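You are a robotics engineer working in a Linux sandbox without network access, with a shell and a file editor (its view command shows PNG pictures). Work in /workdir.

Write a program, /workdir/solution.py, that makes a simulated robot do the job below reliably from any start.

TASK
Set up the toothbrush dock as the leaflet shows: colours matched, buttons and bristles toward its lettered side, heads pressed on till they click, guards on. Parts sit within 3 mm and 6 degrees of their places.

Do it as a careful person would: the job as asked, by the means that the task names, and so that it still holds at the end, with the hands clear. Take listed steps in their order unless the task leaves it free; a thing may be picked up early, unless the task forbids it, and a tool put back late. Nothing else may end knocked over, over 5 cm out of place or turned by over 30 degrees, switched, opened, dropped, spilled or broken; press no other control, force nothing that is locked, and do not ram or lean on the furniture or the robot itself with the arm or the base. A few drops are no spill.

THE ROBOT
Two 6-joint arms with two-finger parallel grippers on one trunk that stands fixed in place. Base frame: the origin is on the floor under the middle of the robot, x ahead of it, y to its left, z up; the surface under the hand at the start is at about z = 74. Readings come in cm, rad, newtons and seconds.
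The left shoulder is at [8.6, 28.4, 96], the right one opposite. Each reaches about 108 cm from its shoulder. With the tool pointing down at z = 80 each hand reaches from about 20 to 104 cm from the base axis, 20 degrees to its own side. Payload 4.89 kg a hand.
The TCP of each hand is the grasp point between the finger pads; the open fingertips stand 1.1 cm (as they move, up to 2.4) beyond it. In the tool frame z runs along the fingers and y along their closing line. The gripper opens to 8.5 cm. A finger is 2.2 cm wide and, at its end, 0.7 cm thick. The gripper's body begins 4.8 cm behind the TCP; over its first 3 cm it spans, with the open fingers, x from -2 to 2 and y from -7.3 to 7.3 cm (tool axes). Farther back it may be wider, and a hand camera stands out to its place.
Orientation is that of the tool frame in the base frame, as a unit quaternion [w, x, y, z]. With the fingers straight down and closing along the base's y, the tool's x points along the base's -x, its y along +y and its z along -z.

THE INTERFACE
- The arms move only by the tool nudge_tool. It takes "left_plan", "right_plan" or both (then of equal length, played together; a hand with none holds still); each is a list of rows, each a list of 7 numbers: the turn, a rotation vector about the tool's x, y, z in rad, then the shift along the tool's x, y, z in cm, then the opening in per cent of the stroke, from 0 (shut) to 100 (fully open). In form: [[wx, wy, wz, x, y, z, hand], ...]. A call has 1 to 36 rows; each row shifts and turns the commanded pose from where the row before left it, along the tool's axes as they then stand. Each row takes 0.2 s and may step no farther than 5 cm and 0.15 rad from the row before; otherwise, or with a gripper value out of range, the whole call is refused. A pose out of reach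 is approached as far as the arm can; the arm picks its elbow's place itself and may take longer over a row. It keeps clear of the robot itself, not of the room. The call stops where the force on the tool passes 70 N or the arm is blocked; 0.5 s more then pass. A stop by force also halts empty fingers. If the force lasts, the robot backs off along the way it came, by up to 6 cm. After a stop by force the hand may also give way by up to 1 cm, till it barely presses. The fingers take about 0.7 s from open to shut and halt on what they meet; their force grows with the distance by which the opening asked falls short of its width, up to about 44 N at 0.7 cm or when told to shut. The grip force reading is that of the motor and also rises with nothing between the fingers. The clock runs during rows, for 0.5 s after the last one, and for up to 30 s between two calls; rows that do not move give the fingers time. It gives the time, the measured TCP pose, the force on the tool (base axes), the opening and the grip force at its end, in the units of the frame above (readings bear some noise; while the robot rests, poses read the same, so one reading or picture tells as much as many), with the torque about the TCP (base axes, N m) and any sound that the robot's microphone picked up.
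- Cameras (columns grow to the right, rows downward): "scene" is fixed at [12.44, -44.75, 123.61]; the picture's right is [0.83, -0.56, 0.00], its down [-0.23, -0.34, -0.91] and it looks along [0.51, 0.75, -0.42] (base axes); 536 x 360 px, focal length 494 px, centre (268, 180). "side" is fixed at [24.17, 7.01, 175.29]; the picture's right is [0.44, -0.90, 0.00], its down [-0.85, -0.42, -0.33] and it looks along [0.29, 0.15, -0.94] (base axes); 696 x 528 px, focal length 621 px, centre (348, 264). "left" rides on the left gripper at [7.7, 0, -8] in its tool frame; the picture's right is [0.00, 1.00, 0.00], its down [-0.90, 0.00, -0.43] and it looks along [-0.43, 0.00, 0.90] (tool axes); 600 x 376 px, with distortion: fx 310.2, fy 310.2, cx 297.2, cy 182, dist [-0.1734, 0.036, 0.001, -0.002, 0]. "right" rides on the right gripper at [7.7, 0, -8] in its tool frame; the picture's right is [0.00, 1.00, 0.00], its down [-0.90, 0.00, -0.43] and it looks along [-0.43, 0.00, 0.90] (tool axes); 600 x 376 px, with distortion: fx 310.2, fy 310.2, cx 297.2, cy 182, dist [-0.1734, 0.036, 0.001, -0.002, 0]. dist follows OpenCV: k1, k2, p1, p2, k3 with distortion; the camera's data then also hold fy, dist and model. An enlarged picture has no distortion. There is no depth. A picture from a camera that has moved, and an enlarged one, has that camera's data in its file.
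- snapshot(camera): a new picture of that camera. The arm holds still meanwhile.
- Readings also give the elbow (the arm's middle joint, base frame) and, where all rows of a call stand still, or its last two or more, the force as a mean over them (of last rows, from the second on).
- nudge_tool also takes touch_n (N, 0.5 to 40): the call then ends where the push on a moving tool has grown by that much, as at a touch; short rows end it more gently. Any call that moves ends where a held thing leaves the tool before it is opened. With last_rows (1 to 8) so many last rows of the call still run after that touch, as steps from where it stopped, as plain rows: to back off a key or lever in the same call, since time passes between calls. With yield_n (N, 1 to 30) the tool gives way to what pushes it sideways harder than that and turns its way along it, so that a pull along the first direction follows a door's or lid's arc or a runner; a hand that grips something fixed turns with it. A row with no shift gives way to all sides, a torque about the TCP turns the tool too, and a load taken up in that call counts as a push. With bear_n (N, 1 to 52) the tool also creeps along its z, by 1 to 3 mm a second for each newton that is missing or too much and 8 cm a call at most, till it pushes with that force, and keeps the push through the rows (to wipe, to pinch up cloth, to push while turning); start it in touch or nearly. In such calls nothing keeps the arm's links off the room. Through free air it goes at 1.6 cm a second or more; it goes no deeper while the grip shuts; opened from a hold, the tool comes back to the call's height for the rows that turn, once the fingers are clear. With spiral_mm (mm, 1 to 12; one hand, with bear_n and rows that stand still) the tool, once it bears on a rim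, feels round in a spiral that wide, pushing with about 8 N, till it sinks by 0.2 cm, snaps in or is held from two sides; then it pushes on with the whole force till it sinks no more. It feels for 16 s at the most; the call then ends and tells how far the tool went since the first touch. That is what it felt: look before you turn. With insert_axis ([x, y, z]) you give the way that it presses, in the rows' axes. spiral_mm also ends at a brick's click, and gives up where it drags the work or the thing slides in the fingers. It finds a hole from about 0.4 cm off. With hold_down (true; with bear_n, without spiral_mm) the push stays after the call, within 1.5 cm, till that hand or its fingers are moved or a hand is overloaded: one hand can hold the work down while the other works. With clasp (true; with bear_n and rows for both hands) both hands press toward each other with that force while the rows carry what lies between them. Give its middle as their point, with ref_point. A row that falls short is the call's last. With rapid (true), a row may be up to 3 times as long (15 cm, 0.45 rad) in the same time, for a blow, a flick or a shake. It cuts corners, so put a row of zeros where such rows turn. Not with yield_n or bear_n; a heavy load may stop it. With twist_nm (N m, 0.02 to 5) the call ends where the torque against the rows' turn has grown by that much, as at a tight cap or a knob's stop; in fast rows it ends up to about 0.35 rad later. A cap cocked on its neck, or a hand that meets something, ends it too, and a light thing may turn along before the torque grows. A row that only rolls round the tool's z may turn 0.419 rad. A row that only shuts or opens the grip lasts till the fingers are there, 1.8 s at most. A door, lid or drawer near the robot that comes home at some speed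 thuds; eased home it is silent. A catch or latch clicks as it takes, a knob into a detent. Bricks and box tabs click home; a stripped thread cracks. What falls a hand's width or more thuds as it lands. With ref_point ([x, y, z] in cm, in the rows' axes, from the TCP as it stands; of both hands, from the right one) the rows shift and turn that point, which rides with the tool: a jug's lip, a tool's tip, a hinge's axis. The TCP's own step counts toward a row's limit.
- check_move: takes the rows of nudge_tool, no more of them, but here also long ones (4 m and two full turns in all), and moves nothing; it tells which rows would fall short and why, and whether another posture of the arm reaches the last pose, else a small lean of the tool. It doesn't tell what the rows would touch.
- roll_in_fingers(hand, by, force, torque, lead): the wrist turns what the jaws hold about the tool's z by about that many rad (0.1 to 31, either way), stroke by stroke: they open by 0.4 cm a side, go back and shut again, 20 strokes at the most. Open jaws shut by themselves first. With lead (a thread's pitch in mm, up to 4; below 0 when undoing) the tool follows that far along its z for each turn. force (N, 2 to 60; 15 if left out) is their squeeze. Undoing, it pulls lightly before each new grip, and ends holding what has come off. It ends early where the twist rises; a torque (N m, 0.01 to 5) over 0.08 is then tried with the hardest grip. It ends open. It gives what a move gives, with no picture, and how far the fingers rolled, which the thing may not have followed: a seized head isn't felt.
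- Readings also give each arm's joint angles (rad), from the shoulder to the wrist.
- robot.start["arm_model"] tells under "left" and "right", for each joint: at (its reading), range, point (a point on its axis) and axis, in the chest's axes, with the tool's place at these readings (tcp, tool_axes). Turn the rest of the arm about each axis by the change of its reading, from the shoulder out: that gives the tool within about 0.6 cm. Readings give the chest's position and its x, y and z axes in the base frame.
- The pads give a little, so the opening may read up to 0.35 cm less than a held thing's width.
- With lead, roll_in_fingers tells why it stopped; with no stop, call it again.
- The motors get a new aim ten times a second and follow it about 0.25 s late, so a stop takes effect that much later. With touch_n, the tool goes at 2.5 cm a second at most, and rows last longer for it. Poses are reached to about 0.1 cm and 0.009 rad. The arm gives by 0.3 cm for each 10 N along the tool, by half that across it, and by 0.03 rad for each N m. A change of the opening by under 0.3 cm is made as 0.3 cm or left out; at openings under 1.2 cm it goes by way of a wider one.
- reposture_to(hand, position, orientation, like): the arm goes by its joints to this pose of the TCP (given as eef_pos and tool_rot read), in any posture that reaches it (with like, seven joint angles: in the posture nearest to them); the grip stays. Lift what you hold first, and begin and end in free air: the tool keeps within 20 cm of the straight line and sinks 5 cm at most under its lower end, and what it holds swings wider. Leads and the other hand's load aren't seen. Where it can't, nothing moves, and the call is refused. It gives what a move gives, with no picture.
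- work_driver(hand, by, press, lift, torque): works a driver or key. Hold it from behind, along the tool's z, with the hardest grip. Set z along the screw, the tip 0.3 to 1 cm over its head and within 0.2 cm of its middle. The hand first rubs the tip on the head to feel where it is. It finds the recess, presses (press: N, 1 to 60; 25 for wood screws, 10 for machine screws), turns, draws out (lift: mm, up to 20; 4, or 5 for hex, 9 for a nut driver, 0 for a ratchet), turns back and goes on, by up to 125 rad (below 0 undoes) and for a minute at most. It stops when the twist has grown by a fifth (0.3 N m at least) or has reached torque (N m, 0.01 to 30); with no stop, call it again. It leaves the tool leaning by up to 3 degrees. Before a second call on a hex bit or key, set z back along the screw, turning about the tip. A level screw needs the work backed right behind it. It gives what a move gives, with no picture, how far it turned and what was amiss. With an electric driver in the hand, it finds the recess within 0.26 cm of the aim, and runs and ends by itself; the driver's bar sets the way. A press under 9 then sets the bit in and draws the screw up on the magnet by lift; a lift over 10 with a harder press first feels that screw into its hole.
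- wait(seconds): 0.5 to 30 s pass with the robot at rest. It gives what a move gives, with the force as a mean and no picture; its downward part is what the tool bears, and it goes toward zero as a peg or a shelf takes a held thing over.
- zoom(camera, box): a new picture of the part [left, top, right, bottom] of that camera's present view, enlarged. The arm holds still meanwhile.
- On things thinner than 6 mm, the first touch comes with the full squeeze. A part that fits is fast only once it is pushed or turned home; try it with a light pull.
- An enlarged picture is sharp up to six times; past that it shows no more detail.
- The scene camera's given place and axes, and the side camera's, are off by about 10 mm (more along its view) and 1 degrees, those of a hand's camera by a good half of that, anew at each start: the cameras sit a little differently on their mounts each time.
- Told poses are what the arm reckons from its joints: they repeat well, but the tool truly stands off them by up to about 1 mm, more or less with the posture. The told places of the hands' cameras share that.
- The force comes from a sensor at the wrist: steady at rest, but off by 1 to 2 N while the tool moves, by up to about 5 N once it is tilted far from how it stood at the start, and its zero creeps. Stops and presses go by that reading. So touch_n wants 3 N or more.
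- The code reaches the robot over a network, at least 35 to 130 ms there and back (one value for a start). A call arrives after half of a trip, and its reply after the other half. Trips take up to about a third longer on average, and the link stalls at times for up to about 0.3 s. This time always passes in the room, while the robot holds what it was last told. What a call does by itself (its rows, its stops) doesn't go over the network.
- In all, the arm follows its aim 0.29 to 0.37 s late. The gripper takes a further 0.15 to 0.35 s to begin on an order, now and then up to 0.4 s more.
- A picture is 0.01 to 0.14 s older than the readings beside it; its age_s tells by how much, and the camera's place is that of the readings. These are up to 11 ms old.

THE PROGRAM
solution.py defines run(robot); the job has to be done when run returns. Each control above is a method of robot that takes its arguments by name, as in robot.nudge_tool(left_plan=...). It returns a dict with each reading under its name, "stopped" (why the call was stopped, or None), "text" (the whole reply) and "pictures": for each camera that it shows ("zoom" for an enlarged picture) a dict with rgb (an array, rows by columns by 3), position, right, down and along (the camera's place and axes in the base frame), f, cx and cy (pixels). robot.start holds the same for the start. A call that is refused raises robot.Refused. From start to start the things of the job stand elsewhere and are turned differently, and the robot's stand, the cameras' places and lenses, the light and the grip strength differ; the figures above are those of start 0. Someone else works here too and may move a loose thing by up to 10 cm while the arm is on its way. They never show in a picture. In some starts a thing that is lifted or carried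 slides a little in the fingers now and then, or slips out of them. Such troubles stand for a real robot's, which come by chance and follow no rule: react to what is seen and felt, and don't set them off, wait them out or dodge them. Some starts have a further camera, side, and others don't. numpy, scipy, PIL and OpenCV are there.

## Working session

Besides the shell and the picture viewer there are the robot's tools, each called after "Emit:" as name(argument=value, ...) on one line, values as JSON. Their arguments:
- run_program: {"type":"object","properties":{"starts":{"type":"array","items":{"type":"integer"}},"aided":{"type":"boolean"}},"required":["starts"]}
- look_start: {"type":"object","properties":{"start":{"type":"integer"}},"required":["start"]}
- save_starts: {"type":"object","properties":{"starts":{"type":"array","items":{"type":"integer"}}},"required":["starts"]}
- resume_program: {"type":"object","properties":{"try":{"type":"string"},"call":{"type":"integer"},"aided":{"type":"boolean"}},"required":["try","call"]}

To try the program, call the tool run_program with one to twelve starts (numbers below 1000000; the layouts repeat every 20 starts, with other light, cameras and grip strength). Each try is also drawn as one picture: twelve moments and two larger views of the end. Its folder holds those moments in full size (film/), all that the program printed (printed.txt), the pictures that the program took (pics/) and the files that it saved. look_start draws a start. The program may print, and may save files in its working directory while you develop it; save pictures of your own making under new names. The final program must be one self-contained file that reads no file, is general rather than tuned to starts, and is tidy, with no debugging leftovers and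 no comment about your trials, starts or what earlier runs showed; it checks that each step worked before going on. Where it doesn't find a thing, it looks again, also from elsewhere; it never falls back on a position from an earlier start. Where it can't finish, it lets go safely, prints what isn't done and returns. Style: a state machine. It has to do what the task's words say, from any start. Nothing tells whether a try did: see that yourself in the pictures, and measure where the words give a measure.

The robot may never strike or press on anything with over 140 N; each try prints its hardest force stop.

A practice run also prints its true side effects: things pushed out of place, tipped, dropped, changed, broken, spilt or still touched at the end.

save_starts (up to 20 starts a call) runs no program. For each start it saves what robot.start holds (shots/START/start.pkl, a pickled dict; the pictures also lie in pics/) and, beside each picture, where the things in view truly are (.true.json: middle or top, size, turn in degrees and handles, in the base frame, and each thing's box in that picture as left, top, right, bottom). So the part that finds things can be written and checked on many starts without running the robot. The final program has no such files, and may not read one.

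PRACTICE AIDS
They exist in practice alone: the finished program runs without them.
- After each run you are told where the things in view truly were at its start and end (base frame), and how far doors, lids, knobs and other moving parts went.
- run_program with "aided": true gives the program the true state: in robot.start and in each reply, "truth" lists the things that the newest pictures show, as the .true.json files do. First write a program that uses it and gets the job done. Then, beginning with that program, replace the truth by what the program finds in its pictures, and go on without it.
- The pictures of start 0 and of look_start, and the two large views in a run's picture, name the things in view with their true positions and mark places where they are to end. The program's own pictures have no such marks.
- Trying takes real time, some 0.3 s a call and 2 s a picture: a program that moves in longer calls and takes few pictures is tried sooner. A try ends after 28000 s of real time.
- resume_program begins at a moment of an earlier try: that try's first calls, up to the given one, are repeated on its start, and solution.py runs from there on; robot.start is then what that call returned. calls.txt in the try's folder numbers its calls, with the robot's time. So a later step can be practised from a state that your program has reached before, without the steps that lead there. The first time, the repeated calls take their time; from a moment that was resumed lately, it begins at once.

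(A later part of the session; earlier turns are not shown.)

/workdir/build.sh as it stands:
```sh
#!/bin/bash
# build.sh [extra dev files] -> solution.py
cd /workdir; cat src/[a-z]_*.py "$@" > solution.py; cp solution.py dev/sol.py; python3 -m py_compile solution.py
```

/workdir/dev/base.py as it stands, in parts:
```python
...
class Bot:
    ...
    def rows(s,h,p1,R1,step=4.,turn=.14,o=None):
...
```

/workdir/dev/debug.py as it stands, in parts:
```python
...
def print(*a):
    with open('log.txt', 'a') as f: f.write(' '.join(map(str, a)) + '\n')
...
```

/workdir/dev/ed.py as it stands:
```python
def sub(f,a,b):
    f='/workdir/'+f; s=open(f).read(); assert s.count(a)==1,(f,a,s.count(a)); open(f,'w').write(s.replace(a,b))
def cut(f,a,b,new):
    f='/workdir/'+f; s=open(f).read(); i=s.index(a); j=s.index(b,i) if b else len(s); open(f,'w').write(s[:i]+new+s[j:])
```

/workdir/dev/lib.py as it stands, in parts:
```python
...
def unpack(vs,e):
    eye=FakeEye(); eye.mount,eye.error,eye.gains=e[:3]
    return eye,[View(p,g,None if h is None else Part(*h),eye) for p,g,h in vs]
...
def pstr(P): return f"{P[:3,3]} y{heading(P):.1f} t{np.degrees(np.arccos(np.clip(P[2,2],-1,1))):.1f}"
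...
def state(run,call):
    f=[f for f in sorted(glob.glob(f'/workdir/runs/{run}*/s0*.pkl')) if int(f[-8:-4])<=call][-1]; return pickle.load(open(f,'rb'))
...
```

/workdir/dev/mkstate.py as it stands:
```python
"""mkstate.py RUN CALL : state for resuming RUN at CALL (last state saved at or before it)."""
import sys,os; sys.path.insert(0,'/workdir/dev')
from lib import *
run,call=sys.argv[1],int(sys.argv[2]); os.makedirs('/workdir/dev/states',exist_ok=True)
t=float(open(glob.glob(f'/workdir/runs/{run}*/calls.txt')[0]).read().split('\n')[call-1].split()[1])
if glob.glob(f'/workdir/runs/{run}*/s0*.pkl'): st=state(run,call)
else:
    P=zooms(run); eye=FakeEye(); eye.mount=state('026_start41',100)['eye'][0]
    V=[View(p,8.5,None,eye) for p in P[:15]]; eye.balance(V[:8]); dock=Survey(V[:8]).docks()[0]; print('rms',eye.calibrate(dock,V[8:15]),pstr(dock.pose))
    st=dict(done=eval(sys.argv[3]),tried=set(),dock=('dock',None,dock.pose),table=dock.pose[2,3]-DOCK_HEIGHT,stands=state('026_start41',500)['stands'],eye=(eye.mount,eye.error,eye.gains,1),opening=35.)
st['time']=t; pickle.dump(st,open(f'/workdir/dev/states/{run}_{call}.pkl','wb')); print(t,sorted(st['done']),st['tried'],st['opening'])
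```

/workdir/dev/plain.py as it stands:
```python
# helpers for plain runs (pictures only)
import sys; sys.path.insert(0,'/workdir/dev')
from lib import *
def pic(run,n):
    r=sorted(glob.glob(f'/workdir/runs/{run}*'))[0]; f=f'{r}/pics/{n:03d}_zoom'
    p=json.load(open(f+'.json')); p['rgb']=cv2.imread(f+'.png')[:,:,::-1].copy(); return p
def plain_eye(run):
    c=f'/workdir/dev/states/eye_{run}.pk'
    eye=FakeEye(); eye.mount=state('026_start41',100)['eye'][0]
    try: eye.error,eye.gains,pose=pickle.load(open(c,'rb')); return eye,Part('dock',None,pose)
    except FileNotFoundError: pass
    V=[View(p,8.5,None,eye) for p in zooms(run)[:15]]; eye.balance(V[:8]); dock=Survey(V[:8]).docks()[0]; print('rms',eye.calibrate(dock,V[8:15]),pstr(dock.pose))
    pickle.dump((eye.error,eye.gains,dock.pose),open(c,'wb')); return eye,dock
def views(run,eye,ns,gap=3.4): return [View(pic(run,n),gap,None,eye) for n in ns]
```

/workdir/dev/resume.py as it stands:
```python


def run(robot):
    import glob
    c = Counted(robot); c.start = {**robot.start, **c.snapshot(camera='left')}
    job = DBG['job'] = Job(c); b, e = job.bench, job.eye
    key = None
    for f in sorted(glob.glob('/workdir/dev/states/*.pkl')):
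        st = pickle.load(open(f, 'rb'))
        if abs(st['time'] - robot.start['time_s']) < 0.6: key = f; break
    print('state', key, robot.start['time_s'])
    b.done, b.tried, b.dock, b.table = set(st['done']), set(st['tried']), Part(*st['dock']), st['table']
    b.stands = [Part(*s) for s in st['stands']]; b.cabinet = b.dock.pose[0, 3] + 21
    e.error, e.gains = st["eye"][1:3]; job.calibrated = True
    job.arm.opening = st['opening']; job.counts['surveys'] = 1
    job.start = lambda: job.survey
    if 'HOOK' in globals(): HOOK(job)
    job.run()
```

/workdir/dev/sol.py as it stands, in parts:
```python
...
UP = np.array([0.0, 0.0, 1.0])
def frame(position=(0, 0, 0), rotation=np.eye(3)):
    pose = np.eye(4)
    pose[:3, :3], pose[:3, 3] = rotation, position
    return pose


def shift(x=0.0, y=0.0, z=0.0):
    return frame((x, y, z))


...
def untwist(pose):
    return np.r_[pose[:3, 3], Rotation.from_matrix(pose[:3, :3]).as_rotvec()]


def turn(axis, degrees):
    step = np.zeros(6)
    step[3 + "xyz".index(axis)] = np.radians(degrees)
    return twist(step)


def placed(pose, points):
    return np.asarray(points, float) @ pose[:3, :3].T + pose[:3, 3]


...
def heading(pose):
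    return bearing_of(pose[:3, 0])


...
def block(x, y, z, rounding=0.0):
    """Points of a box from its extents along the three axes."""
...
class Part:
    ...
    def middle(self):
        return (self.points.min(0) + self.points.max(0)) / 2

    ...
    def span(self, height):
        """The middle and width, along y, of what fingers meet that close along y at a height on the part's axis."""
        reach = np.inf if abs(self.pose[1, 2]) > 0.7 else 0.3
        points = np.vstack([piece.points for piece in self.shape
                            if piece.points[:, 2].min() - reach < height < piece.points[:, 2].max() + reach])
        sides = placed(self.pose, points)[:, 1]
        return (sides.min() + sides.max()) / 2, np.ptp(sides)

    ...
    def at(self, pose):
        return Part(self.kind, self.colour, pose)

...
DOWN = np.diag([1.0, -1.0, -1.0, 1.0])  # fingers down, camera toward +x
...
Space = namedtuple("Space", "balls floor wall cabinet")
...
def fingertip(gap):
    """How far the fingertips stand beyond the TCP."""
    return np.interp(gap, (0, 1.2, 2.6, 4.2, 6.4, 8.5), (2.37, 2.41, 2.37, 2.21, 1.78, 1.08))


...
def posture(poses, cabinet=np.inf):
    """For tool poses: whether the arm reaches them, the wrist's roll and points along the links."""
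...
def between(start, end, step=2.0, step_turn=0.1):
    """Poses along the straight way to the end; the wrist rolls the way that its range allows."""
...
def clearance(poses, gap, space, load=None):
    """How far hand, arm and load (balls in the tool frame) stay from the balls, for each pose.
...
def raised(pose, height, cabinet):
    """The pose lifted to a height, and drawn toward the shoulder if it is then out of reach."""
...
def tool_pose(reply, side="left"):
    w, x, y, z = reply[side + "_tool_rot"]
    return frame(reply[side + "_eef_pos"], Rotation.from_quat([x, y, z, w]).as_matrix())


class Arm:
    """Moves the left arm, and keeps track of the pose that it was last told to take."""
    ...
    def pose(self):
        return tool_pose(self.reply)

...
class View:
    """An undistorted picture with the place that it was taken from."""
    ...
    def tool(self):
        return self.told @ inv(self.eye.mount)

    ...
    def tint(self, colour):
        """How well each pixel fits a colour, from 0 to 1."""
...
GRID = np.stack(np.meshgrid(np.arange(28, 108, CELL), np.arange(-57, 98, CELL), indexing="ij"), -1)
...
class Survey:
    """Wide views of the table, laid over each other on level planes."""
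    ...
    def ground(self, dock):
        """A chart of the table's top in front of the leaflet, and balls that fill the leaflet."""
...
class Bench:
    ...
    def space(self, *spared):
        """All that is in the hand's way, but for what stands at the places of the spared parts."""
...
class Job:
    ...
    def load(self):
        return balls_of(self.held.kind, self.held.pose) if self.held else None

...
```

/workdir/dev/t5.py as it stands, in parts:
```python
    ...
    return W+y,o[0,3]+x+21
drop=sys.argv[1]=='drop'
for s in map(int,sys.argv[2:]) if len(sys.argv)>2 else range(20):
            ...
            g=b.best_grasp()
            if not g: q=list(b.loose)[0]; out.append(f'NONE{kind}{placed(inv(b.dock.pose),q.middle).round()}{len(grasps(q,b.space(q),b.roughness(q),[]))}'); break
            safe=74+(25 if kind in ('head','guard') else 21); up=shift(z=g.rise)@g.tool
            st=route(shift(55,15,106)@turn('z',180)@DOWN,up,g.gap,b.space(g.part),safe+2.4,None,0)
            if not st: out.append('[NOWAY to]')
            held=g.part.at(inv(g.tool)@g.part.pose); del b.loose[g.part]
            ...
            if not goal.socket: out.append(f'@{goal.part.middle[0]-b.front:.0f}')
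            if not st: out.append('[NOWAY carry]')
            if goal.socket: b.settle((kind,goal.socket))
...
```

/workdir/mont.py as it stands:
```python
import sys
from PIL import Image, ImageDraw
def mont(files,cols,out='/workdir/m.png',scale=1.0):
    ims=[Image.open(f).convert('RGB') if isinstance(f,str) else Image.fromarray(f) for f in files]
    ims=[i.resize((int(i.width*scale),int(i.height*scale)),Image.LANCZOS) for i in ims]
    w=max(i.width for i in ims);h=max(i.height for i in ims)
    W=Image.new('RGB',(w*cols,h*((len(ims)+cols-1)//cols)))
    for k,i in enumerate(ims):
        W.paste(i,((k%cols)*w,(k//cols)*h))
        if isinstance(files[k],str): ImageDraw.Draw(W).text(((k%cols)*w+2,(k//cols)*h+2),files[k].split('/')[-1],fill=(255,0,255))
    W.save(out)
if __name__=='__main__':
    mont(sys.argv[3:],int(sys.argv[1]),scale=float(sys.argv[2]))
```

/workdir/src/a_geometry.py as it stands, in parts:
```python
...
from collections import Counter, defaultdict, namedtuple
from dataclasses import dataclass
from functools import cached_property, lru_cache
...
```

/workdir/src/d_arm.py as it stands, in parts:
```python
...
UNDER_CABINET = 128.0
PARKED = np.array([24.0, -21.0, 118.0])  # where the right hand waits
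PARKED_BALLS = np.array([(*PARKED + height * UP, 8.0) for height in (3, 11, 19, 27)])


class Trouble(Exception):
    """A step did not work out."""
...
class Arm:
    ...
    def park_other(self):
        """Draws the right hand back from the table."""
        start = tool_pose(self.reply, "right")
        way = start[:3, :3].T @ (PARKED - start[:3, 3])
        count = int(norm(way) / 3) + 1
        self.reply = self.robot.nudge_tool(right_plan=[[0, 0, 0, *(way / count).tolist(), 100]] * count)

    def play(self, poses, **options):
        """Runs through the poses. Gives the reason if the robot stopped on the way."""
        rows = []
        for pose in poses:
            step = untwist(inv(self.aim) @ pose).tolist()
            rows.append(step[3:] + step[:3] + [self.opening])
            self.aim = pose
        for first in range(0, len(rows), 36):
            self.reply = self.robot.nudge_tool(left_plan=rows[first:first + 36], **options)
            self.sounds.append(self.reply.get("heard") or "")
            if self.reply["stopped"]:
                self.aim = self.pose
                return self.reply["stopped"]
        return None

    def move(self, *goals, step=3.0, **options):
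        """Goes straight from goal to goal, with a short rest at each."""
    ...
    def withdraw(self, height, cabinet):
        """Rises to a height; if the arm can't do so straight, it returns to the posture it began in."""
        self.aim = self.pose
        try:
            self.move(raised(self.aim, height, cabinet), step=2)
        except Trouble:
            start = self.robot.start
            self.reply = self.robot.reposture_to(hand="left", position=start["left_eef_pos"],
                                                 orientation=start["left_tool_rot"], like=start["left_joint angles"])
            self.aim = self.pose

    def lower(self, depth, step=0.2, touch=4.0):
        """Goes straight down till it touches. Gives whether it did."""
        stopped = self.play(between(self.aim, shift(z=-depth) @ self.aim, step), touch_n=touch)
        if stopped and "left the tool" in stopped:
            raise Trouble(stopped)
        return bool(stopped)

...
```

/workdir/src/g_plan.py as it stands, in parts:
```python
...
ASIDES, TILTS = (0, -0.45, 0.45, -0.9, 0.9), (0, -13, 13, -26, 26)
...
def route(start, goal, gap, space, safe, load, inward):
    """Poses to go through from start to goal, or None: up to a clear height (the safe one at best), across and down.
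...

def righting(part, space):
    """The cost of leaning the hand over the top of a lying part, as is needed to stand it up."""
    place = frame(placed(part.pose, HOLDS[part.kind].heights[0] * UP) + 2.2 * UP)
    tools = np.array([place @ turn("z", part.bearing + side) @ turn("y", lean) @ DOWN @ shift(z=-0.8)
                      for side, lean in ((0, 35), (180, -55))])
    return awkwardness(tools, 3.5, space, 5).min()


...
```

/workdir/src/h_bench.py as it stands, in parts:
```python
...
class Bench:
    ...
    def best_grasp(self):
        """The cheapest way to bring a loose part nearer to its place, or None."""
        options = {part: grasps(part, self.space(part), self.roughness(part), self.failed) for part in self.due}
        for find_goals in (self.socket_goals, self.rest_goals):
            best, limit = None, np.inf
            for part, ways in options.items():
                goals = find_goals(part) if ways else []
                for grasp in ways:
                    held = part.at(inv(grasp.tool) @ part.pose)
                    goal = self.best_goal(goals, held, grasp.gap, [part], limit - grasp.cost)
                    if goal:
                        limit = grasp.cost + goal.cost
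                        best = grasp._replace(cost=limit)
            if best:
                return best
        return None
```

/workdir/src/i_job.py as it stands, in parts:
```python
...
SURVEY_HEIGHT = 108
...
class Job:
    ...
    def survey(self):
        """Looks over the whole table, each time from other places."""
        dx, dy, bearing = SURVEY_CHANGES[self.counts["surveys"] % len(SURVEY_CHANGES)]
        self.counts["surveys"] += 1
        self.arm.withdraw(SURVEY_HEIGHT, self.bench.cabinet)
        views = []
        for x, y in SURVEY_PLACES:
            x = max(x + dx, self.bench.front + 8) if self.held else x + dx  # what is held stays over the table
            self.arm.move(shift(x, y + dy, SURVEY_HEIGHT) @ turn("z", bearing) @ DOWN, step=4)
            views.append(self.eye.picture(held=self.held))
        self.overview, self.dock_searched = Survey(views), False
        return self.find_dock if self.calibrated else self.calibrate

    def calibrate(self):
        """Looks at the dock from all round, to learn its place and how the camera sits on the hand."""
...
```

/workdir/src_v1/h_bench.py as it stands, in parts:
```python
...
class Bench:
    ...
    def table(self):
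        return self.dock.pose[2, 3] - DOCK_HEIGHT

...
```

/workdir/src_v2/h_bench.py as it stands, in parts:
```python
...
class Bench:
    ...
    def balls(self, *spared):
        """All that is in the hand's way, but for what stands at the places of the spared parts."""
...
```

```bash
cd /workdir && cat > dev/t50.py <<'E'
from plain import *
for r in sorted(glob.glob('/workdir/runs/02[34]_*')):
    run=r.split('/')[-1]
    try:
        st=state(run,100); vs,e,_=pickle.load(open(r+'/survey1.pkl','rb'))
    except Exception as x: continue
    eye,V=unpack(vs,st['eye']); d=Part(*st['dock']); top,_=Survey(V).ground(Part('dock body',None,d.pose))
    xs=GRID[top.argmax(0)[top.any(0)],0,0]; print(run,'front',np.median(xs),np.percentile(xs,[10,90]),'dock',d.pose[:2,3].round(),'y',GRID[top>0,1].min(),GRID[top>0,1].max())
    View.tint.cache_clear()
E
cd dev; python3 t50.py
```

```text
023_start16 front 42.75 [42.75 42.75] dock [66. 19.] y -41.0 85.0
023_start19 front 43.0 [43. 43.] dock [66. 20.] y -36.25 90.25
023_start23 front 37.75 [37.75 37.75] dock [62. 19.] y -41.0 85.25
023_start24 front 52.5 [52.5 52.5] dock [71. 24.] y -36.0 90.5
023_start25 front 47.75 [47.75 47.75] dock [69.  9.] y -51.25 75.25
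023_start27 front 52.75 [52.75 52.75] dock [71. 15.] y -41.25 85.0
023_start28 front 42.75 [42.75 42.75] dock [57. 14.] y -46.25 80.0
023_start29 front 47.75 [47.75 47.75] dock [67. 19.] y -41.25 85.0
023_start30 front 42.75 [42.75 42.75] dock [63. 15.] y -41.0 85.0
024_start26 front 32.75 [32.75 32.75] dock [54. 19.] y -46.25 80.0
024_start29 front 47.75 [47.75 47.75] dock [67. 19.] y -41.25 84.75
024_start31 front 47.5 [47.5 47.5] dock [63. 15.] y -46.0 80.25
024_start32 front 43.0 [43. 43.] dock [61. 14.] y -41.25 85.0
024_start33 front 42.75 [42.75 42.75] dock [60. 31.] y -31.25 95.25
024_start34 front 33.0 [33.   33.25] dock [56. 19.] y -46.25 80.0
024_start35 front 43.0 [43. 43.] dock [65. 10.] y -46.0 80.25
024_start57 front 42.5 [42.5 42.5] dock [58. 20.] y -41.0 85.0
```

```bash
cd /workdir && cd dev && sed "s/            if not st: out.append('\[NOWAY carry\]')/            if not st: out.append('[NOWAY carry]'); why(up,shift(z=HOVER)@goal.part.pose@inv(held.pose),g.gap-1.5,b.space(),balls_of(kind,held.pose))/; s/            if not st: out.append('\[NOWAY to\]')/            if not st: out.append('[NOWAY to]'); why(shift(55,15,106)@turn('z',180)@DOWN,up,g.gap,b.space(g.part),None)/; s/^drop=sys.argv/exec(open('why.py').read())\ndrop=sys.argv/" t5.py > t5w.py && cat > why.py <<'E'
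def why(a,z,gap,space,load):
    print('from',pstr(a@DOWN),'to',pstr(z@DOWN),clearance([a,z],gap,space,load))
    for h in (96,100,104,108,112):
        stops=[a,raised(a,h,space.cabinet),raised(z,h,space.cabinet),z]
        print('  ',h,[round(clearance(between(p,q),gap,space,load).min(),1) for p,q in zip(stops,stops[1:])],stops[1][:3,3],stops[2][:3,3])
E
(timeout 500 python3 t5w.py drop 0 > /tmp/a.txt 2>&1 & timeout 500 python3 t5w.py drop 6 > /tmp/b.txt 2>&1; wait); cat /tmp/a.txt /tmp/b.txt | sed 's/np.float64//g'
```

```text
from [ 55.  15. 106.] y180.0 t0.0 to [54.936 12.647 81.75 ] y134.3 t15.0 [7.217 1.198]
   96 [(7.2), (3.7), (0.3)] [ 55.  15. 106.] [54.936 12.647 96.   ]
   100 [(7.2), (4.9), (0.3)] [ 55.  15. 106.] [ 54.936  12.647 100.   ]
   104 [(7.2), (7.1), (0.2)] [ 55.  15. 106.] [ 54.936  12.647 104.   ]
   108 [(8.1), (9.1), (0.2)] [ 55.  15. 108.] [ 54.936  12.647 108.   ]
   112 [(8.6), (12.9), (0.2)] [ 55.  15. 112.] [ 54.936  12.647 112.   ]
from [54.936 12.647 81.75 ] y134.3 t15.0 to [58.25  74.636 81.65 ] y134.3 t15.0 [ 1.198 10.958]
   96 [(0.3), (-1.4), (11.0)] [54.936 12.647 96.   ] [58.25  74.636 96.   ]
   100 [(0.3), (-0.5), (11.0)] [ 54.936  12.647 100.   ] [ 58.25   74.636 100.   ]
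   104 [(0.2), (3.3), (11.0)] [ 54.936  12.647 104.   ] [ 58.25   74.636 104.   ]
   108 [(0.2), (7.3), (11.0)] [ 54.936  12.647 108.   ] [ 58.25   74.636 108.   ]
   112 [(0.2), (11.3), (11.0)] [ 54.936  12.647 112.   ] [ 58.25   74.636 112.   ]
0 ha2/L-5 ha41/L-45>up @29 in5/5 in9/9 ri51>lie in8/6 @20 ri35/L-55>up @20 he41/L-35>up @20 gu2/L-5 [NOWAY to] gu60/L-15>lie @20 [NOWAY carry] gu35/L35>up @20 58
from [46.164 -1.838 81.431] y74.7 t55.0 to [62.595 65.345 81.181] y-155.0 t35.0 [8.311 7.56 ]
   96 [(1.0), (-1.5), (7.6)] [46.164 -1.838 96.   ] [62.595 65.345 96.   ]
   100 [(0.2), (-0.4), (7.6)] [ 46.164  -1.838 100.   ] [ 62.595  65.345 100.   ]
   104 [(0.2), (1.6), (7.6)] [ 46.164  -1.838 104.   ] [ 62.595  65.345 104.   ]
   108 [(0.2), (1.3), (7.6)] [ 46.164  -1.838 108.   ] [ 62.595  65.345 108.   ]
   112 [(0.2), (1.6), (7.6)] [ 46.164  -1.838 112.   ] [ 62.595  65.345 112.   ]
6 ha38/L35>up @28 in13/13 in7/7 in4/4 ri52>lie in5/5 @24 ri35/L-55>up @24 he54>lie @24 he35/L-45>up @24 in6/6 in12/12 gu37/L-55>up @24 [NOWAY carry] 45
```

```bash
cd /workdir && python3 - <<'E'
exec(open('dev/ed.py').read())
sub('src/g_plan.py','''def righting(part, space):''','''def open_above(grasp, space):
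    """Whether the hand can come down to a grasp from over the top of things."""
    over = shift(z=grasp.rise) @ grasp.tool
    return bool(route(raised(over, 104, space.cabinet), over, grasp.gap, space, 104, None, 0))


def righting(part, space):''')
sub('src/h_bench.py','''                    if goal:
                        limit = grasp.cost + goal.cost''','''                    if goal and open_above(grasp, self.space(part)):
                        limit = grasp.cost + goal.cost''')
E
./build.sh; cd dev; (timeout 570 python3 t5.py drop 0 6 9 20 22 24 26 > /tmp/a.txt 2>&1 & timeout 570 python3 t5.py no 0 1 2 3 4 5 6 7 8 9 10 11 12 13 14 15 16 17 18 19 > /tmp/b.txt 2>&1; wait); cat /tmp/a.txt /tmp/b.txt | sed 's/ in[0-9-]*\/[0-9]*//g'
```

```text
0 ha2/L-5 ha41/L-45>up @29 ri51>lie @20 ri35/L-55>up @20 he41/L-35>up @20 gu2/L-5 gu60/L15>lie @20 gu35/L35>up @20 57
6 ha38/L35>up @28 ri52>lie @24 ri35/L-55>up @24 he54>lie @24 he35/L-45>up @24 gu38/L-55>up @24 [NOWAY carry] 45
9 ha38/L35>up @18 ri53>lie @18 ri37/L30>up @18 NONEhead[-6.  0. -3.]0 FAIL gu55>lie @18 gu37/L35>up @18 66
20 ha77>lie @30 ha42/L-40>up @30 ri36/L-55>up @21 he59>lie @18 he39/L-45>up @18 gu2/L-10 gu55>lie @18 gu40/L30>up @21 85
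22 ha2/L-5 ha43/L-30>up @29 ri39/L35>up @20 he60/L-15>lie @20 he37/L35>up @20 gu40/L35>up @20 39
24 ha47/L35>up @18 ri38/L-55>up @18 he60>lie @18 he37/L35>up @18 gu1/L5 gu43/L30>up @18 38
26 ha42/L-50>up @28 ri52>lie @19 ri35/L35>up @19 he39/L-35>up @19 gu1/L-5 gu54>lie @19 gu35/L-55>up @19 43
0 ha2/L-5 gu2/L-5 gu2/L-5 30
1 ha2/L-5 30
2 ha2/L-5 gu2/L-5 30
3 ha2/L5 gu1/L-5 32
4 ha2/L-5 gu1/L5 28
5 ha2/L5 he3/L-10 he33/L30>up @19 gu2/L-10 gu4/L10 29
6 ha1/L-5 31
7 ha2/L-5 he2/L5 he2/L10 gu3/L-5 31
8 ha2/L-5 gu1/L-5 gu1/L-5 31
9 ha2/L-5 29
10 ha2/L-5 gu2/L-5 31
11 ha2/L-5 he3/L10 31
12 ha2/L-5 gu1/L-5 32
13 ha2/L-5 gu39/L-55>up @25 gu2/L-5 37
14 ha1/L-5 31
15 ha2/L-5 29
16 ha2/L-5 30
17 ha2/L-5 gu58/L-10>lie @18 gu35/L35>up @18 38
```

```bash
cd /workdir/dev && sed "s/            if not g: q=list(b.loose)\[0\];/            if not g: q=list(b.loose)[0]; pickle.dump((q.pose,tuple(b.space(q)),b.dock.pose),open('none.pk','wb'));/" t5.py > t5w.py && timeout 300 python3 t5w.py drop 9 >/dev/null; cat > t51.py <<'E'
from lib import *
P,sp,D=pickle.load(open('none.pk','rb')); sp=Space(*sp); q=Part('head',None,P)
print(pstr(D), placed(inv(D)@P,[(0,0,0),(0,0,7.6)]), (inv(D)@P)[:3,0], q.bearing)
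sp=sp._replace(balls=sp.balls[sp.balls[:,2:].sum(1)>q.floor+.7],floor=q.floor)
for height in (6.5,1.3):
  for db in (0,90,180,270):
    place=frame(placed(P,height*UP))@turn('z',q.bearing+db); mid,w=q.at(inv(place)@P).span(height); best=[]
    for lean,aside in product(range(-60,61,10),ASIDES):
        gap=min(w+.9,8.5); t=place@shift(y=mid)@turn('y',lean)@DOWN@shift(aside,0,1.1-fingertip(w))
        tips=block((-1.1,1.1),(-gap/2-.75,gap/2+.75),(fingertip(w)+.02,)); t[2,3]+=max(q.floor+.15-placed(t,tips)[:,2].min(),0)
        c=clearance(np.array([shift(z=h)@t for h in (0,2.5,5)]),gap,sp); best.append((round(c.min(),2),lean,aside,c))
    print(height,db,round(w,2),max(best,key=lambda b:b[0]))
E
python3 t51.py | sed 's/np.float64//g'
```

```text
[67.3 19.  77.6] y61.0 t0.0 [[-5.044  3.706 -2.865]
 [-6.776 -3.695 -2.865]] [-0.974  0.228  0.   ] -42.16947588119672
6.5 0 1.5 ((-0.51), 10, 0.9, array([-0.51 , -0.511, -0.382]))
6.5 90 7.57 ((-0.08), -40, -0.9, array([-0.082,  0.592,  1.48 ]))
6.5 180 1.5 ((-0.51), -20, -0.9, array([-0.513, -0.513, -0.513]))
6.5 270 7.57 ((-0.09), 20, 0.9, array([-0.092,  0.281,  2.479]))
1.3 0 1.47 ((-1.0), 0, 0.9, array([-1.   , -0.92 , -0.738]))
1.3 90 7.57 ((-0.08), -40, -0.9, array([-0.082,  0.592,  1.48 ]))
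1.3 180 1.47 ((-1.0), 0, -0.9, array([-1.   , -0.92 , -0.738]))
1.3 270 7.57 ((-0.09), 20, 0.9, array([-0.092,  0.281,  2.479]))
```

```bash
cd /workdir && python3 - <<'E'
import glob
Z=[l.split() for l in open('runs/041_start118/calls.txt') if l.split()[-1]=='zoom']
N=sorted(int(f.split('/')[-1].split('_')[0]) for f in glob.glob('runs/041_start118/pics/*_zoom.png'))
print(len(Z),len(N))
for n in (606,624,1016,1022,1024,1026): print(n,Z[N.index(n)])
E
sed -n '590,612p;985,1000p' runs/041_start118/calls.txt | tr '\n' ';'
```

```text
490 490
606 ['551', '1326.1', 's', 'zoom']
624 ['569', '1369.5', 's', 'zoom']
1016 ['950', '2282.6', 's', 'zoom']
1022 ['956', '2294.9', 's', 'zoom']
1024 ['958', '2298.1', 's', 'zoom']
1026 ['960', '2305.6', 's', 'zoom']
590 1402.2 s nudge_tool;591 1402.3 s zoom;592 1404.5 s nudge_tool;593 1404.6 s zoom;594 1410.5 s nudge_tool;595 1410.5 s zoom;596 1413.8 s nudge_tool;597 1413.9 s zoom;598 1423.5 s nudge_tool;599 1423.6 s zoom;600 1427.3 s nudge_tool;601 1427.4 s zoom;602 1445.2 s nudge_tool;603 1445.3 s zoom;604 1448.4 s nudge_tool;605 1448.4 s zoom;606 1454.0 s nudge_tool;607 1454.0 s zoom;608 1462.1 s nudge_tool;609 1462.1 s zoom;610 1465.2 s nudge_tool;611 1465.3 s zoom;612 1469.5 s nudge_tool;985 2353.6 s nudge_tool;986 2353.6 s zoom;987 2355.9 s nudge_tool;988 2355.9 s zoom;989 2358.4 s nudge_tool;990 2358.4 s zoom;991 2360.7 s nudge_tool;992 2360.8 s zoom;993 2365.0 s nudge_tool;994 2365.1 s zoom;995 2368.5 s nudge_tool;996 2368.5 s zoom;997 2377.3 s nudge_tool;998 2377.3 s zoom;999 2380.5 s nudge_tool;1000 2380.5 s zoom;
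```

```bash
cd /workdir && python3 dev/mkstate.py 041_start118 958 "set(product(STEPS,COLOURS))-{('guard','green')}" && python3 dev/mkstate.py 041_start118 568 "set(product(STEPS[:3],COLOURS))-{('head','purple')}" && cd dev && python3 - <<'E'
from lib import *
for c in (958,568):
    f=f'states/041_start118_{c}.pkl'; st=pickle.load(open(f,'rb'))
    st['stands']=[('holder',None,shift(57.8,y,74.5)) for y in (29.1,34.7,40.3,45.9)]+[('peg',None,shift(x-.2,y,74.5)) for x,y in ((56.7,-11.9),(57.2,-17.3),(57.7,-22.7),(58.2,-28.1))]
    pickle.dump(st,open(f,'wb'))
E
cd ..; ./build.sh dev/debug.py dev/resume.py
```

```text
rms 0.007722939775603352 [52.836  9.927 77.498] y-58.3 t0.0
2298.1 [('guard', 'blue'), ('guard', 'orange'), ('guard', 'purple'), ('handle', 'blue'), ('handle', 'green'), ('handle', 'orange'), ('handle', 'purple'), ('head', 'blue'), ('head', 'green'), ('head', 'orange'), ('head', 'purple'), ('ring', 'blue'), ('ring', 'green'), ('ring', 'orange'), ('ring', 'purple')] set() 35.0
rms 0.007722939775603352 [52.836  9.927 77.498] y-58.3 t0.0
1369.4 [('handle', 'blue'), ('handle', 'green'), ('handle', 'orange'), ('handle', 'purple'), ('head', 'blue'), ('head', 'green'), ('head', 'orange'), ('ring', 'blue'), ('ring', 'green'), ('ring', 'orange'), ('ring', 'purple')] set() 35.0
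```

Emit:
resume_program(try="041_start118", call=958, aided=true)

```text
start 118: the program ran to its end; ended at 2220 s after 63 calls; force stops 0; side effects: none; picture: runs/043_start118/film.png
truly, at the start (base frame, cm): toothbrush dock middle [52.8, 10.0, 75.8], turned 32.0 degrees; blue toothbrush handle middle [57.8, 34.7, 82.7], turned -90.0 degrees; blue marker ring middle [53.2, 31.3, 75.0], turned 30.0 degrees; bristle guard middle [50.1, -17.5, 75.7], turned -121.0 degrees; green toothbrush handle middle [57.8, 45.9, 82.7], turned -90.0 degrees; green marker ring middle [52.0, 27.0, 75.0], turned -171.0 degrees; bristle guard middle [53.5, -27.5, 75.7], turned -55.0 degrees; orange toothbrush handle middle [57.8, 29.1, 82.7], turned -90.0 degrees; orange marker ring middle [46.7, 53.0, 74.4], turned -4.0 degrees; bristle guard middle [45.1, -19.2, 75.7], turned -28.0 degrees; purple toothbrush handle middle [57.8, 40.3, 82.7], turned -90.0 degrees; purple marker ring middle [46.0, 30.3, 75.0], turned 80.0 degrees; bristle guard middle [45.4, -24.4, 75.7], turned 25.0 degrees; brush head middle [56.7, -11.9, 78.4], turned -85.0 degrees; brush head middle [57.2, -17.3, 78.4], turned -85.0 degrees; brush head middle [57.7, -22.7, 78.4], turned -85.0 degrees
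truly, at the end (base frame, cm): toothbrush dock middle [52.8, 10.0, 75.8], turned 32.0 degrees; blue toothbrush handle middle [45.1, 5.2, 83.3], turned 31.0 degrees; blue marker ring middle [45.1, 5.3, 89.1], turned 46.0 degrees; bristle guard middle [50.1, -17.3, 75.7], turned -119.0 degrees; green toothbrush handle middle [50.2, 8.4, 83.3], turned 32.0 degrees; green marker ring middle [50.2, 8.4, 89.1], turned -109.0 degrees; bristle guard middle [53.5, -27.5, 75.7], turned -55.0 degrees; orange toothbrush handle middle [55.3, 11.6, 83.3], turned 31.0 degrees; orange marker ring middle [55.4, 11.6, 89.1], turned -48.0 degrees; bristle guard middle [44.3, -18.6, 75.9], turned 5.0 degrees; purple toothbrush handle middle [60.5, 14.8, 83.3], turned 32.0 degrees; purple marker ring middle [60.5, 14.7, 89.1], turned 101.0 degrees; bristle guard middle [45.4, -24.4, 75.7], turned 25.0 degrees; brush head middle [50.3, 8.2, 93.3], turned 32.0 degrees; brush head middle [55.5, 11.4, 93.3], turned 32.0 degrees; brush head middle [45.2, 5.1, 93.3], turned 32.0 degrees
```

```bash
cd /workdir && cut -c1-170 runs/043_start118/log.txt | head -30; cat runs/043_start118/printed.txt | tail -5; head -3 runs/043_start118/calls.txt
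```

```text
state None 2165.6
[1 t2166 cpu1] survey
survey: the arm fell short
[4 t2169 cpu1] recover
[4 t2169 cpu1] survey
survey: the arm fell short
[8 t2172 cpu1] recover
[8 t2172 cpu1] survey
survey: the arm fell short
[11 t2175 cpu1] recover
[11 t2175 cpu1] survey
survey: the arm fell short
[14 t2178 cpu1] recover
[14 t2178 cpu1] survey
survey: the arm fell short
[18 t2181 cpu1] recover
[18 t2181 cpu1] survey
survey: the arm fell short
[21 t2184 cpu1] recover
[21 t2184 cpu1] survey
survey: the arm fell short
[24 t2186 cpu1] recover
[24 t2186 cpu1] survey
survey: the arm fell short
[28 t2190 cpu1] recover
[28 t2190 cpu1] survey
survey: the arm fell short
[31 t2192 cpu1] recover
[31 t2192 cpu1] survey
survey: the arm fell short
1 2.3 s nudge_tool
2 3.5 s nudge_tool
3 5.4 s nudge_tool
```

View /workdir/runs/043_start118/film.png

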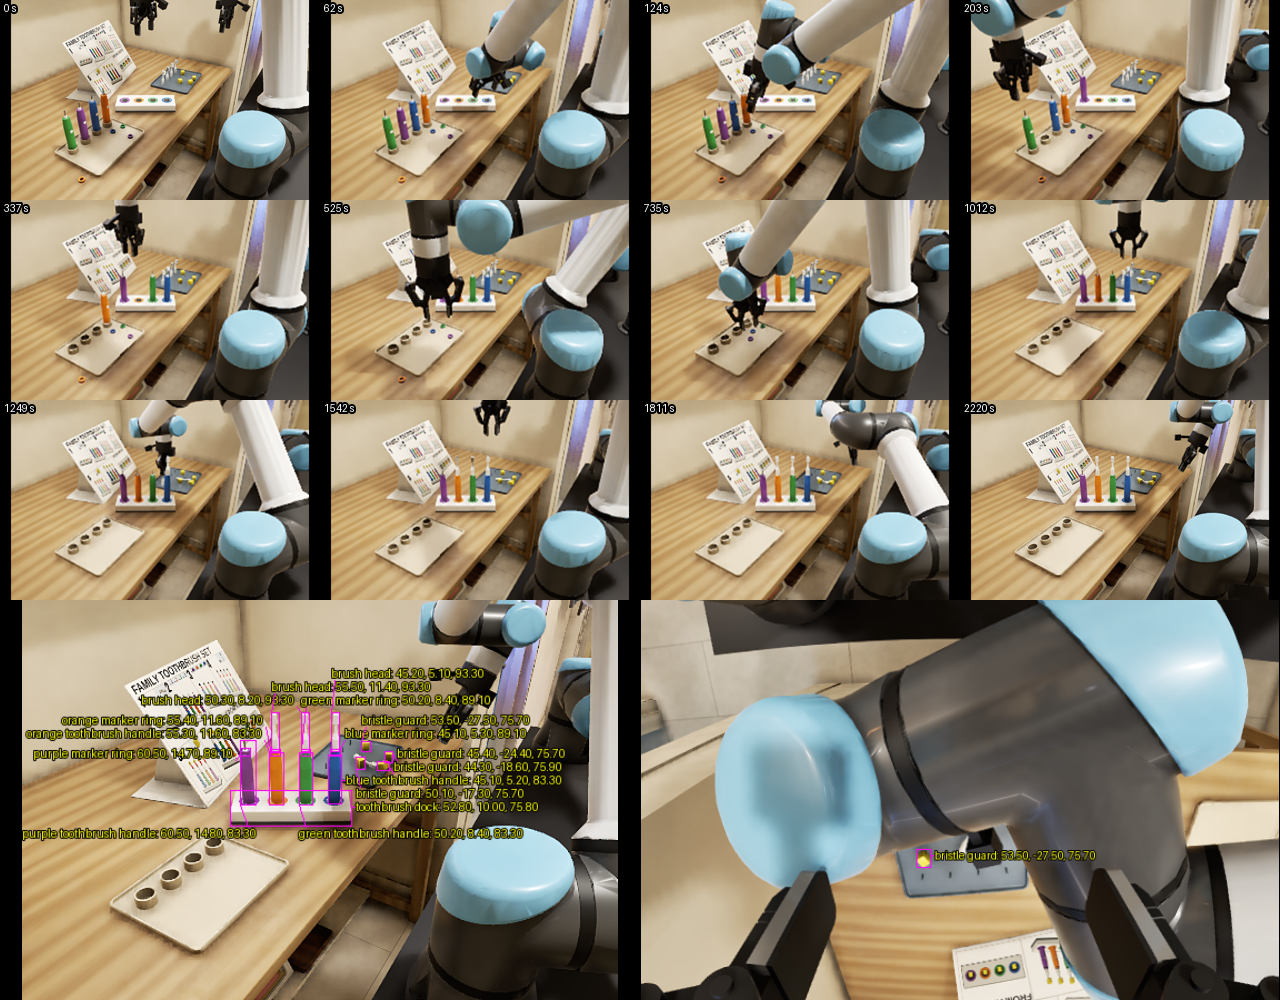

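```bash
cd /workdir && sed -n '725,742p' runs/041_start118/calls.txt | tr '\n' ';'; echo; sed -n '725,742p' runs/043_start118/calls.txt | tr '\n' ';'; echo; cd dev; cat > t52.py <<'E'
from plain import *
run='041_start118'; eye,dock=plain_eye(run)
Z=[l.split() for l in open(f'../runs/{run}/calls.txt') if l.split()[-1]=='zoom']
N=sorted(int(f.split('/')[-1].split('_')[0]) for f in glob.glob(f'../runs/{run}/pics/*_zoom.png'))
for n,z in zip(N,Z):
    if 760<n<806: v=views(run,eye,[n])[0]; r=posture(v.tool[None]); print(n,z[:2],pstr(v.tool@DOWN),r[0],r[1])
E
python3 t52.py; cd ..; cat > dev/lab5.py <<'E'


def run(robot):
    np.set_printoptions(precision=2, suppress=True)
    r = robot.start; arm = Arm(robot)
    def show(tag, r): print(tag, r['stopped'], r['left_eef_pos'], (tool_pose(r) @ DOWN)[:3, 2], round(heading(tool_pose(r) @ DOWN)), r['left_joint angles'], r['left_elbow'], posture(tool_pose(r)[None])[:2])
    show('now', r); print('right', r['right_eef_pos'], r['right_joint angles'], r['right_elbow'])
    print([(j['at'], j['range']) for j in r['arm_model']['left']['joints']] if 'joints' in r['arm_model']['left'] else r['arm_model']['left'].keys())
    poses = between(arm.pose, shift(47, 5, 108) @ turn('z', 180) @ DOWN, 4, .12); rows = []; aim = arm.pose
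    for p in poses[:36]:
        s = untwist(inv(aim) @ p).tolist(); rows.append(s[3:] + s[:3] + [50]); aim = p
    print(robot.check_move(left_plan=rows)['text'][:600])
    try:
        r = robot.reposture_to(hand='left', position=[59.66, 38.48, 109.34], orientation=[0, 0, 1, 0], like=[-0.187, 0.075, 0.0, 1.618, 1.693, 1.571, -0.188]); show('home', r)
    except robot.Refused as e: print('refused', e)
    for pos in ([45, 0, 112], [45, 20, 112], [35, -5, 115]):
        try:
            r = robot.reposture_to(hand='left', position=pos, orientation=[0, 1, 0, 0], like=[-0.187, 0.075, 0.0, 1.618, 1.693, 1.571, -0.188]); show(str(pos), r); break
        except robot.Refused as e: print('refused', pos, e)
E
./build.sh dev/lab5.py
```

```text
725 1744.6 s nudge_tool;726 1744.6 s zoom;727 1755.2 s nudge_tool;728 1756.5 s nudge_tool;729 1757.8 s nudge_tool;730 1759.0 s nudge_tool;731 1760.3 s nudge_tool;732 1766.5 s nudge_tool;733 1766.6 s zoom;734 1773.6 s nudge_tool;735 1773.6 s zoom;736 1776.6 s nudge_tool;737 1777.5 s nudge_tool;738 1779.9 s reposture_to;739 1781.7 s nudge_tool;740 1781.8 s zoom;741 1784.0 s nudge_tool;742 1784.1 s zoom;
725 1744.6 s nudge_tool;726 1744.6 s zoom;727 1755.2 s nudge_tool;728 1756.5 s nudge_tool;729 1757.8 s nudge_tool;730 1759.0 s nudge_tool;731 1760.3 s nudge_tool;732 1766.5 s nudge_tool;733 1766.6 s zoom;734 1773.6 s nudge_tool;735 1773.6 s zoom;736 1776.6 s nudge_tool;737 1777.4 s nudge_tool;738 1777.5 s reposture_to;739 1778.8 s nudge_tool;740 1778.8 s zoom;741 1780.2 s nudge_tool;742 1780.2 s zoom;
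762 ['703', '1660.4'] [ 48.84  -24.768  93.6  ] y-99.8 t13.0 [ True] [-2.297]
764 ['705', '1666.3'] [ 46.054 -16.962  93.683] y140.4 t12.9 [ True] [-0.098]
766 ['707', '1681.0'] [ 45.09  -26.293  84.64 ] y-99.7 t16.8 [ True] [-2.367]
768 ['709', '1687.9'] [ 40.768 -13.987  84.637] y140.3 t17.1 [ True] [-0.124]
770 ['711', '1692.8'] [ 44.91  -19.755  84.632] y-179.9 t16.8 [ True] [-0.88]
772 ['713', '1698.0'] [ 51.212 -12.432  84.584] y100.1 t17.2 [ True] [0.757]
775 ['716', '1709.4'] [57.986 42.901 93.   ] y-139.9 t12.9 [ True] [-0.46]
778 ['718', '1713.3'] [57.212 47.646 93.022] y160.1 t12.9 [ True] [0.787]
780 ['720', '1725.4'] [58.11  31.688 93.008] y-140.1 t13.1 [ True] [-0.692]
782 ['722', '1729.4'] [57.258 36.393 93.055] y160.1 t13.1 [ True] [0.546]
784 ['724', '1740.7'] [58.065 26.167 93.041] y-139.8 t13.0 [ True] [-0.807]
786 ['726', '1744.6'] [57.39  30.86  93.087] y160.1 t12.8 [ True] [0.426]
793 ['733', '1766.6'] [ 43.235 -23.669  84.672] y100.0 t17.4 [ True] [0.551]
795 ['735', '1773.6'] [ 38.657 -35.917  84.72 ] y-140.0 t17.2 [ True] [-1.806]
801 ['740', '1781.8'] [ 46.96   -5.037 107.996] y-179.8 t0.1 [ True] [-0.642]
803 ['742', '1784.1'] [ 46.999  14.998 108.014] y179.8 t0.3 [ True] [-0.305]
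805 ['744', '1786.8'] [ 47.014  34.946 108.099] y-179.7 t0.1 [ True] [0.154]
```

Emit:
resume_program(try="041_start118", call=958, aided=true)

```text
start 118: the program ran to its end; ended at 2168 s after 3 calls; force stops 0; side effects: none; picture: runs/044_start118/film.png
truly, at the start (base frame, cm): toothbrush dock middle [52.8, 10.0, 75.8], turned 32.0 degrees; blue toothbrush handle middle [57.8, 34.7, 82.7], turned -90.0 degrees; blue marker ring middle [53.2, 31.3, 75.0], turned 30.0 degrees; bristle guard middle [50.1, -17.5, 75.7], turned -121.0 degrees; green toothbrush handle middle [57.8, 45.9, 82.7], turned -90.0 degrees; green marker ring middle [52.0, 27.0, 75.0], turned -171.0 degrees; bristle guard middle [53.5, -27.5, 75.7], turned -55.0 degrees; orange toothbrush handle middle [57.8, 29.1, 82.7], turned -90.0 degrees; orange marker ring middle [46.7, 53.0, 74.4], turned -4.0 degrees; bristle guard middle [45.1, -19.2, 75.7], turned -28.0 degrees; purple toothbrush handle middle [57.8, 40.3, 82.7], turned -90.0 degrees; purple marker ring middle [46.0, 30.3, 75.0], turned 80.0 degrees; bristle guard middle [45.4, -24.4, 75.7], turned 25.0 degrees; brush head middle [56.7, -11.9, 78.4], turned -85.0 degrees; brush head middle [57.2, -17.3, 78.4], turned -85.0 degrees; brush head middle [57.7, -22.7, 78.4], turned -85.0 degrees
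truly, at the end (base frame, cm): toothbrush dock middle [52.8, 10.0, 75.8], turned 32.0 degrees; blue toothbrush handle middle [45.1, 5.2, 83.3], turned 31.0 degrees; blue marker ring middle [45.1, 5.3, 89.1], turned 46.0 degrees; bristle guard middle [50.1, -17.3, 75.7], turned -119.0 degrees; green toothbrush handle middle [50.2, 8.4, 83.3], turned 32.0 degrees; green marker ring middle [50.2, 8.4, 89.1], turned -109.0 degrees; bristle guard middle [53.5, -27.5, 75.7], turned -55.0 degrees; orange toothbrush handle middle [55.3, 11.6, 83.3], turned 31.0 degrees; orange marker ring middle [55.4, 11.6, 89.1], turned -48.0 degrees; bristle guard middle [44.3, -18.6, 75.9], turned 5.0 degrees; purple toothbrush handle middle [60.5, 14.8, 83.3], turned 32.0 degrees; purple marker ring middle [60.5, 14.7, 89.1], turned 101.0 degrees; bristle guard middle [45.4, -24.4, 75.7], turned 25.0 degrees; brush head middle [50.3, 8.2, 93.3], turned 32.0 degrees; brush head middle [55.5, 11.4, 93.3], turned 32.0 degrees; brush head middle [45.2, 5.1, 93.3], turned 32.0 degrees
now None [29.53, -17.75, 88.52] [-0.27 -0.35  0.9 ] 20 [1.134, 0.614, 0.0, 1.442, 1.836, 1.97, -1.573] [15.68, 19.5, 130.69] (array([ True]), array([1.57]))
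right [23.98, -21.01, 118.04] [0.356, -0.586, 0.0, 1.876, 1.29, 1.571, 0.356] [-16.32, -49.52, 131.41]
dict_keys(['at', 'range', 'point', 'axis', 'slides', 'tcp', 'tool_axes'])
left hand would fall short: row 1, 2, 3, 4, 5, 6, 7, 8, 9, 10, 11, 12, 13, 14, 15, 16, 17, 18, 19, 20, 21, 22, 23, 24, 25, 26, 27, 28, 29, 30, 31 (row 1: the arm would meet the other arm; short by 1.1 cm and 0.087 rad; another posture of the arm reaches the last pose)
refused it found no way there; nothing moved
[45, 0, 112] None [45.01, -0.04, 111.98] [0. 0. 1.] 0 [0.585, 0.154, 0.0, 1.463, 1.618, 1.567, -2.56] [11.09, 37.78, 138.01] (array([ True]), array([2.56]))
```

```bash
cd /workdir && python3 - <<'E'
exec(open('dev/ed.py').read())
sub('src/d_arm.py','''PARKED = np.array([24.0, -21.0, 118.0])  # where the right hand waits
PARKED_BALLS = np.array([(*PARKED + height * UP, 8.0) for height in (3, 11, 19, 27)])
''','''# The right hand's way to where it waits, and balls that fill it and its upper arm there.
PARKING = np.array([(24.0, -21.0, 118.0), (22.0, -21.0, 146.0)])
PARKED_BALLS = np.array([(22, -21, 151, 9)] + [(4, -42, height, 9) for height in range(96, 140, 7)])
''')
cut('src/d_arm.py','''        """Draws the right hand back from the table."""''','    def play','''        """Draws the right hand back from the table, and up out of the left one's way."""
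        for place in PARKING:
            start = tool_pose(self.reply, "right")
            way = start[:3, :3].T @ (place - start[:3, 3])
            count = int(norm(way) / 3) + 1
            self.reply = self.robot.nudge_tool(right_plan=[[0, 0, 0, *(way / count).tolist(), 100]] * count)

''')
cut('src/d_arm.py','''        """Rises to a height; if the arm can't do so straight''','    def lower','''        """Rises to a height; if the arm can't do so straight, it unwinds."""
        self.aim = self.pose
        try:
            self.move(raised(self.aim, height, cabinet), step=2)
        except Trouble:
            self.unwind()

    def unwind(self):
        """Goes by its joints to the posture that it began in, or else to one like it over the table's middle."""
        start = self.robot.start
        for place in (start["left_eef_pos"], [47, 0, 112], [47, 20, 112]):
            with suppress(self.robot.Refused):
                self.reply = self.robot.reposture_to(hand="left", position=place, orientation=start["left_tool_rot"],
                                                     like=start["left_joint angles"])
                self.aim = self.pose
                return
        raise Trouble("the arm finds no way out of its posture")

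''')
sub('src/a_geometry.py','from dataclasses import','from contextlib import suppress\nfrom dataclasses import')
sub('src/i_job.py','''            self.arm.move(shift(x, y + dy, SURVEY_HEIGHT) @ turn("z", bearing) @ DOWN, step=4)
''','''            try:
                self.arm.move(shift(x, y + dy, SURVEY_HEIGHT) @ turn("z", bearing) @ DOWN, step=4)
            except OutOfReach:
                self.arm.unwind()
                raise
''')
E
cat > dev/lab5.py <<'E'


def run(robot):
    np.set_printoptions(precision=1, suppress=True)
    arm = Arm(robot); arm.park_other(); r = arm.reply
    print('right', r['stopped'], r['right_eef_pos'], r['right_joint angles'], r['right_elbow'], r['right_force'])
    space = Space(PARKED_BALLS, 74, -99, 999); rng = np.random.default_rng(1); tally = Counter(); home = shift(47, -5, 108) @ turn('z', 180) @ DOWN
    arm.move(home, step=4)
    for k in range(150):
        goal = shift(rng.uniform(34, 55), rng.uniform(-38, -10), rng.uniform(80, 112)) @ turn('z', rng.uniform(0, 360)) @ turn('y', rng.uniform(-40, 40)) @ DOWN
        if clearance(between(home, goal), 4, space).min() < 1: tally['model no'] += 1; continue
        poses = between(home, goal, 6, .25); rows = []; aim = arm.aim
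        for p in poses[:36]:
            s = untwist(inv(aim) @ p).tolist(); rows.append(s[3:] + s[:3] + [50]); aim = p
        t = robot.check_move(left_plan=rows)['text']; bad = 'would fall short' in t; tally[bad] += 1
        if bad: print(goal[:3, 3], goal[:3, 2], round(heading(goal @ DOWN)), t[t.index('('):][:60])
    print(tally)
E
./build.sh dev/lab5.py
```

```text
(no output)
```

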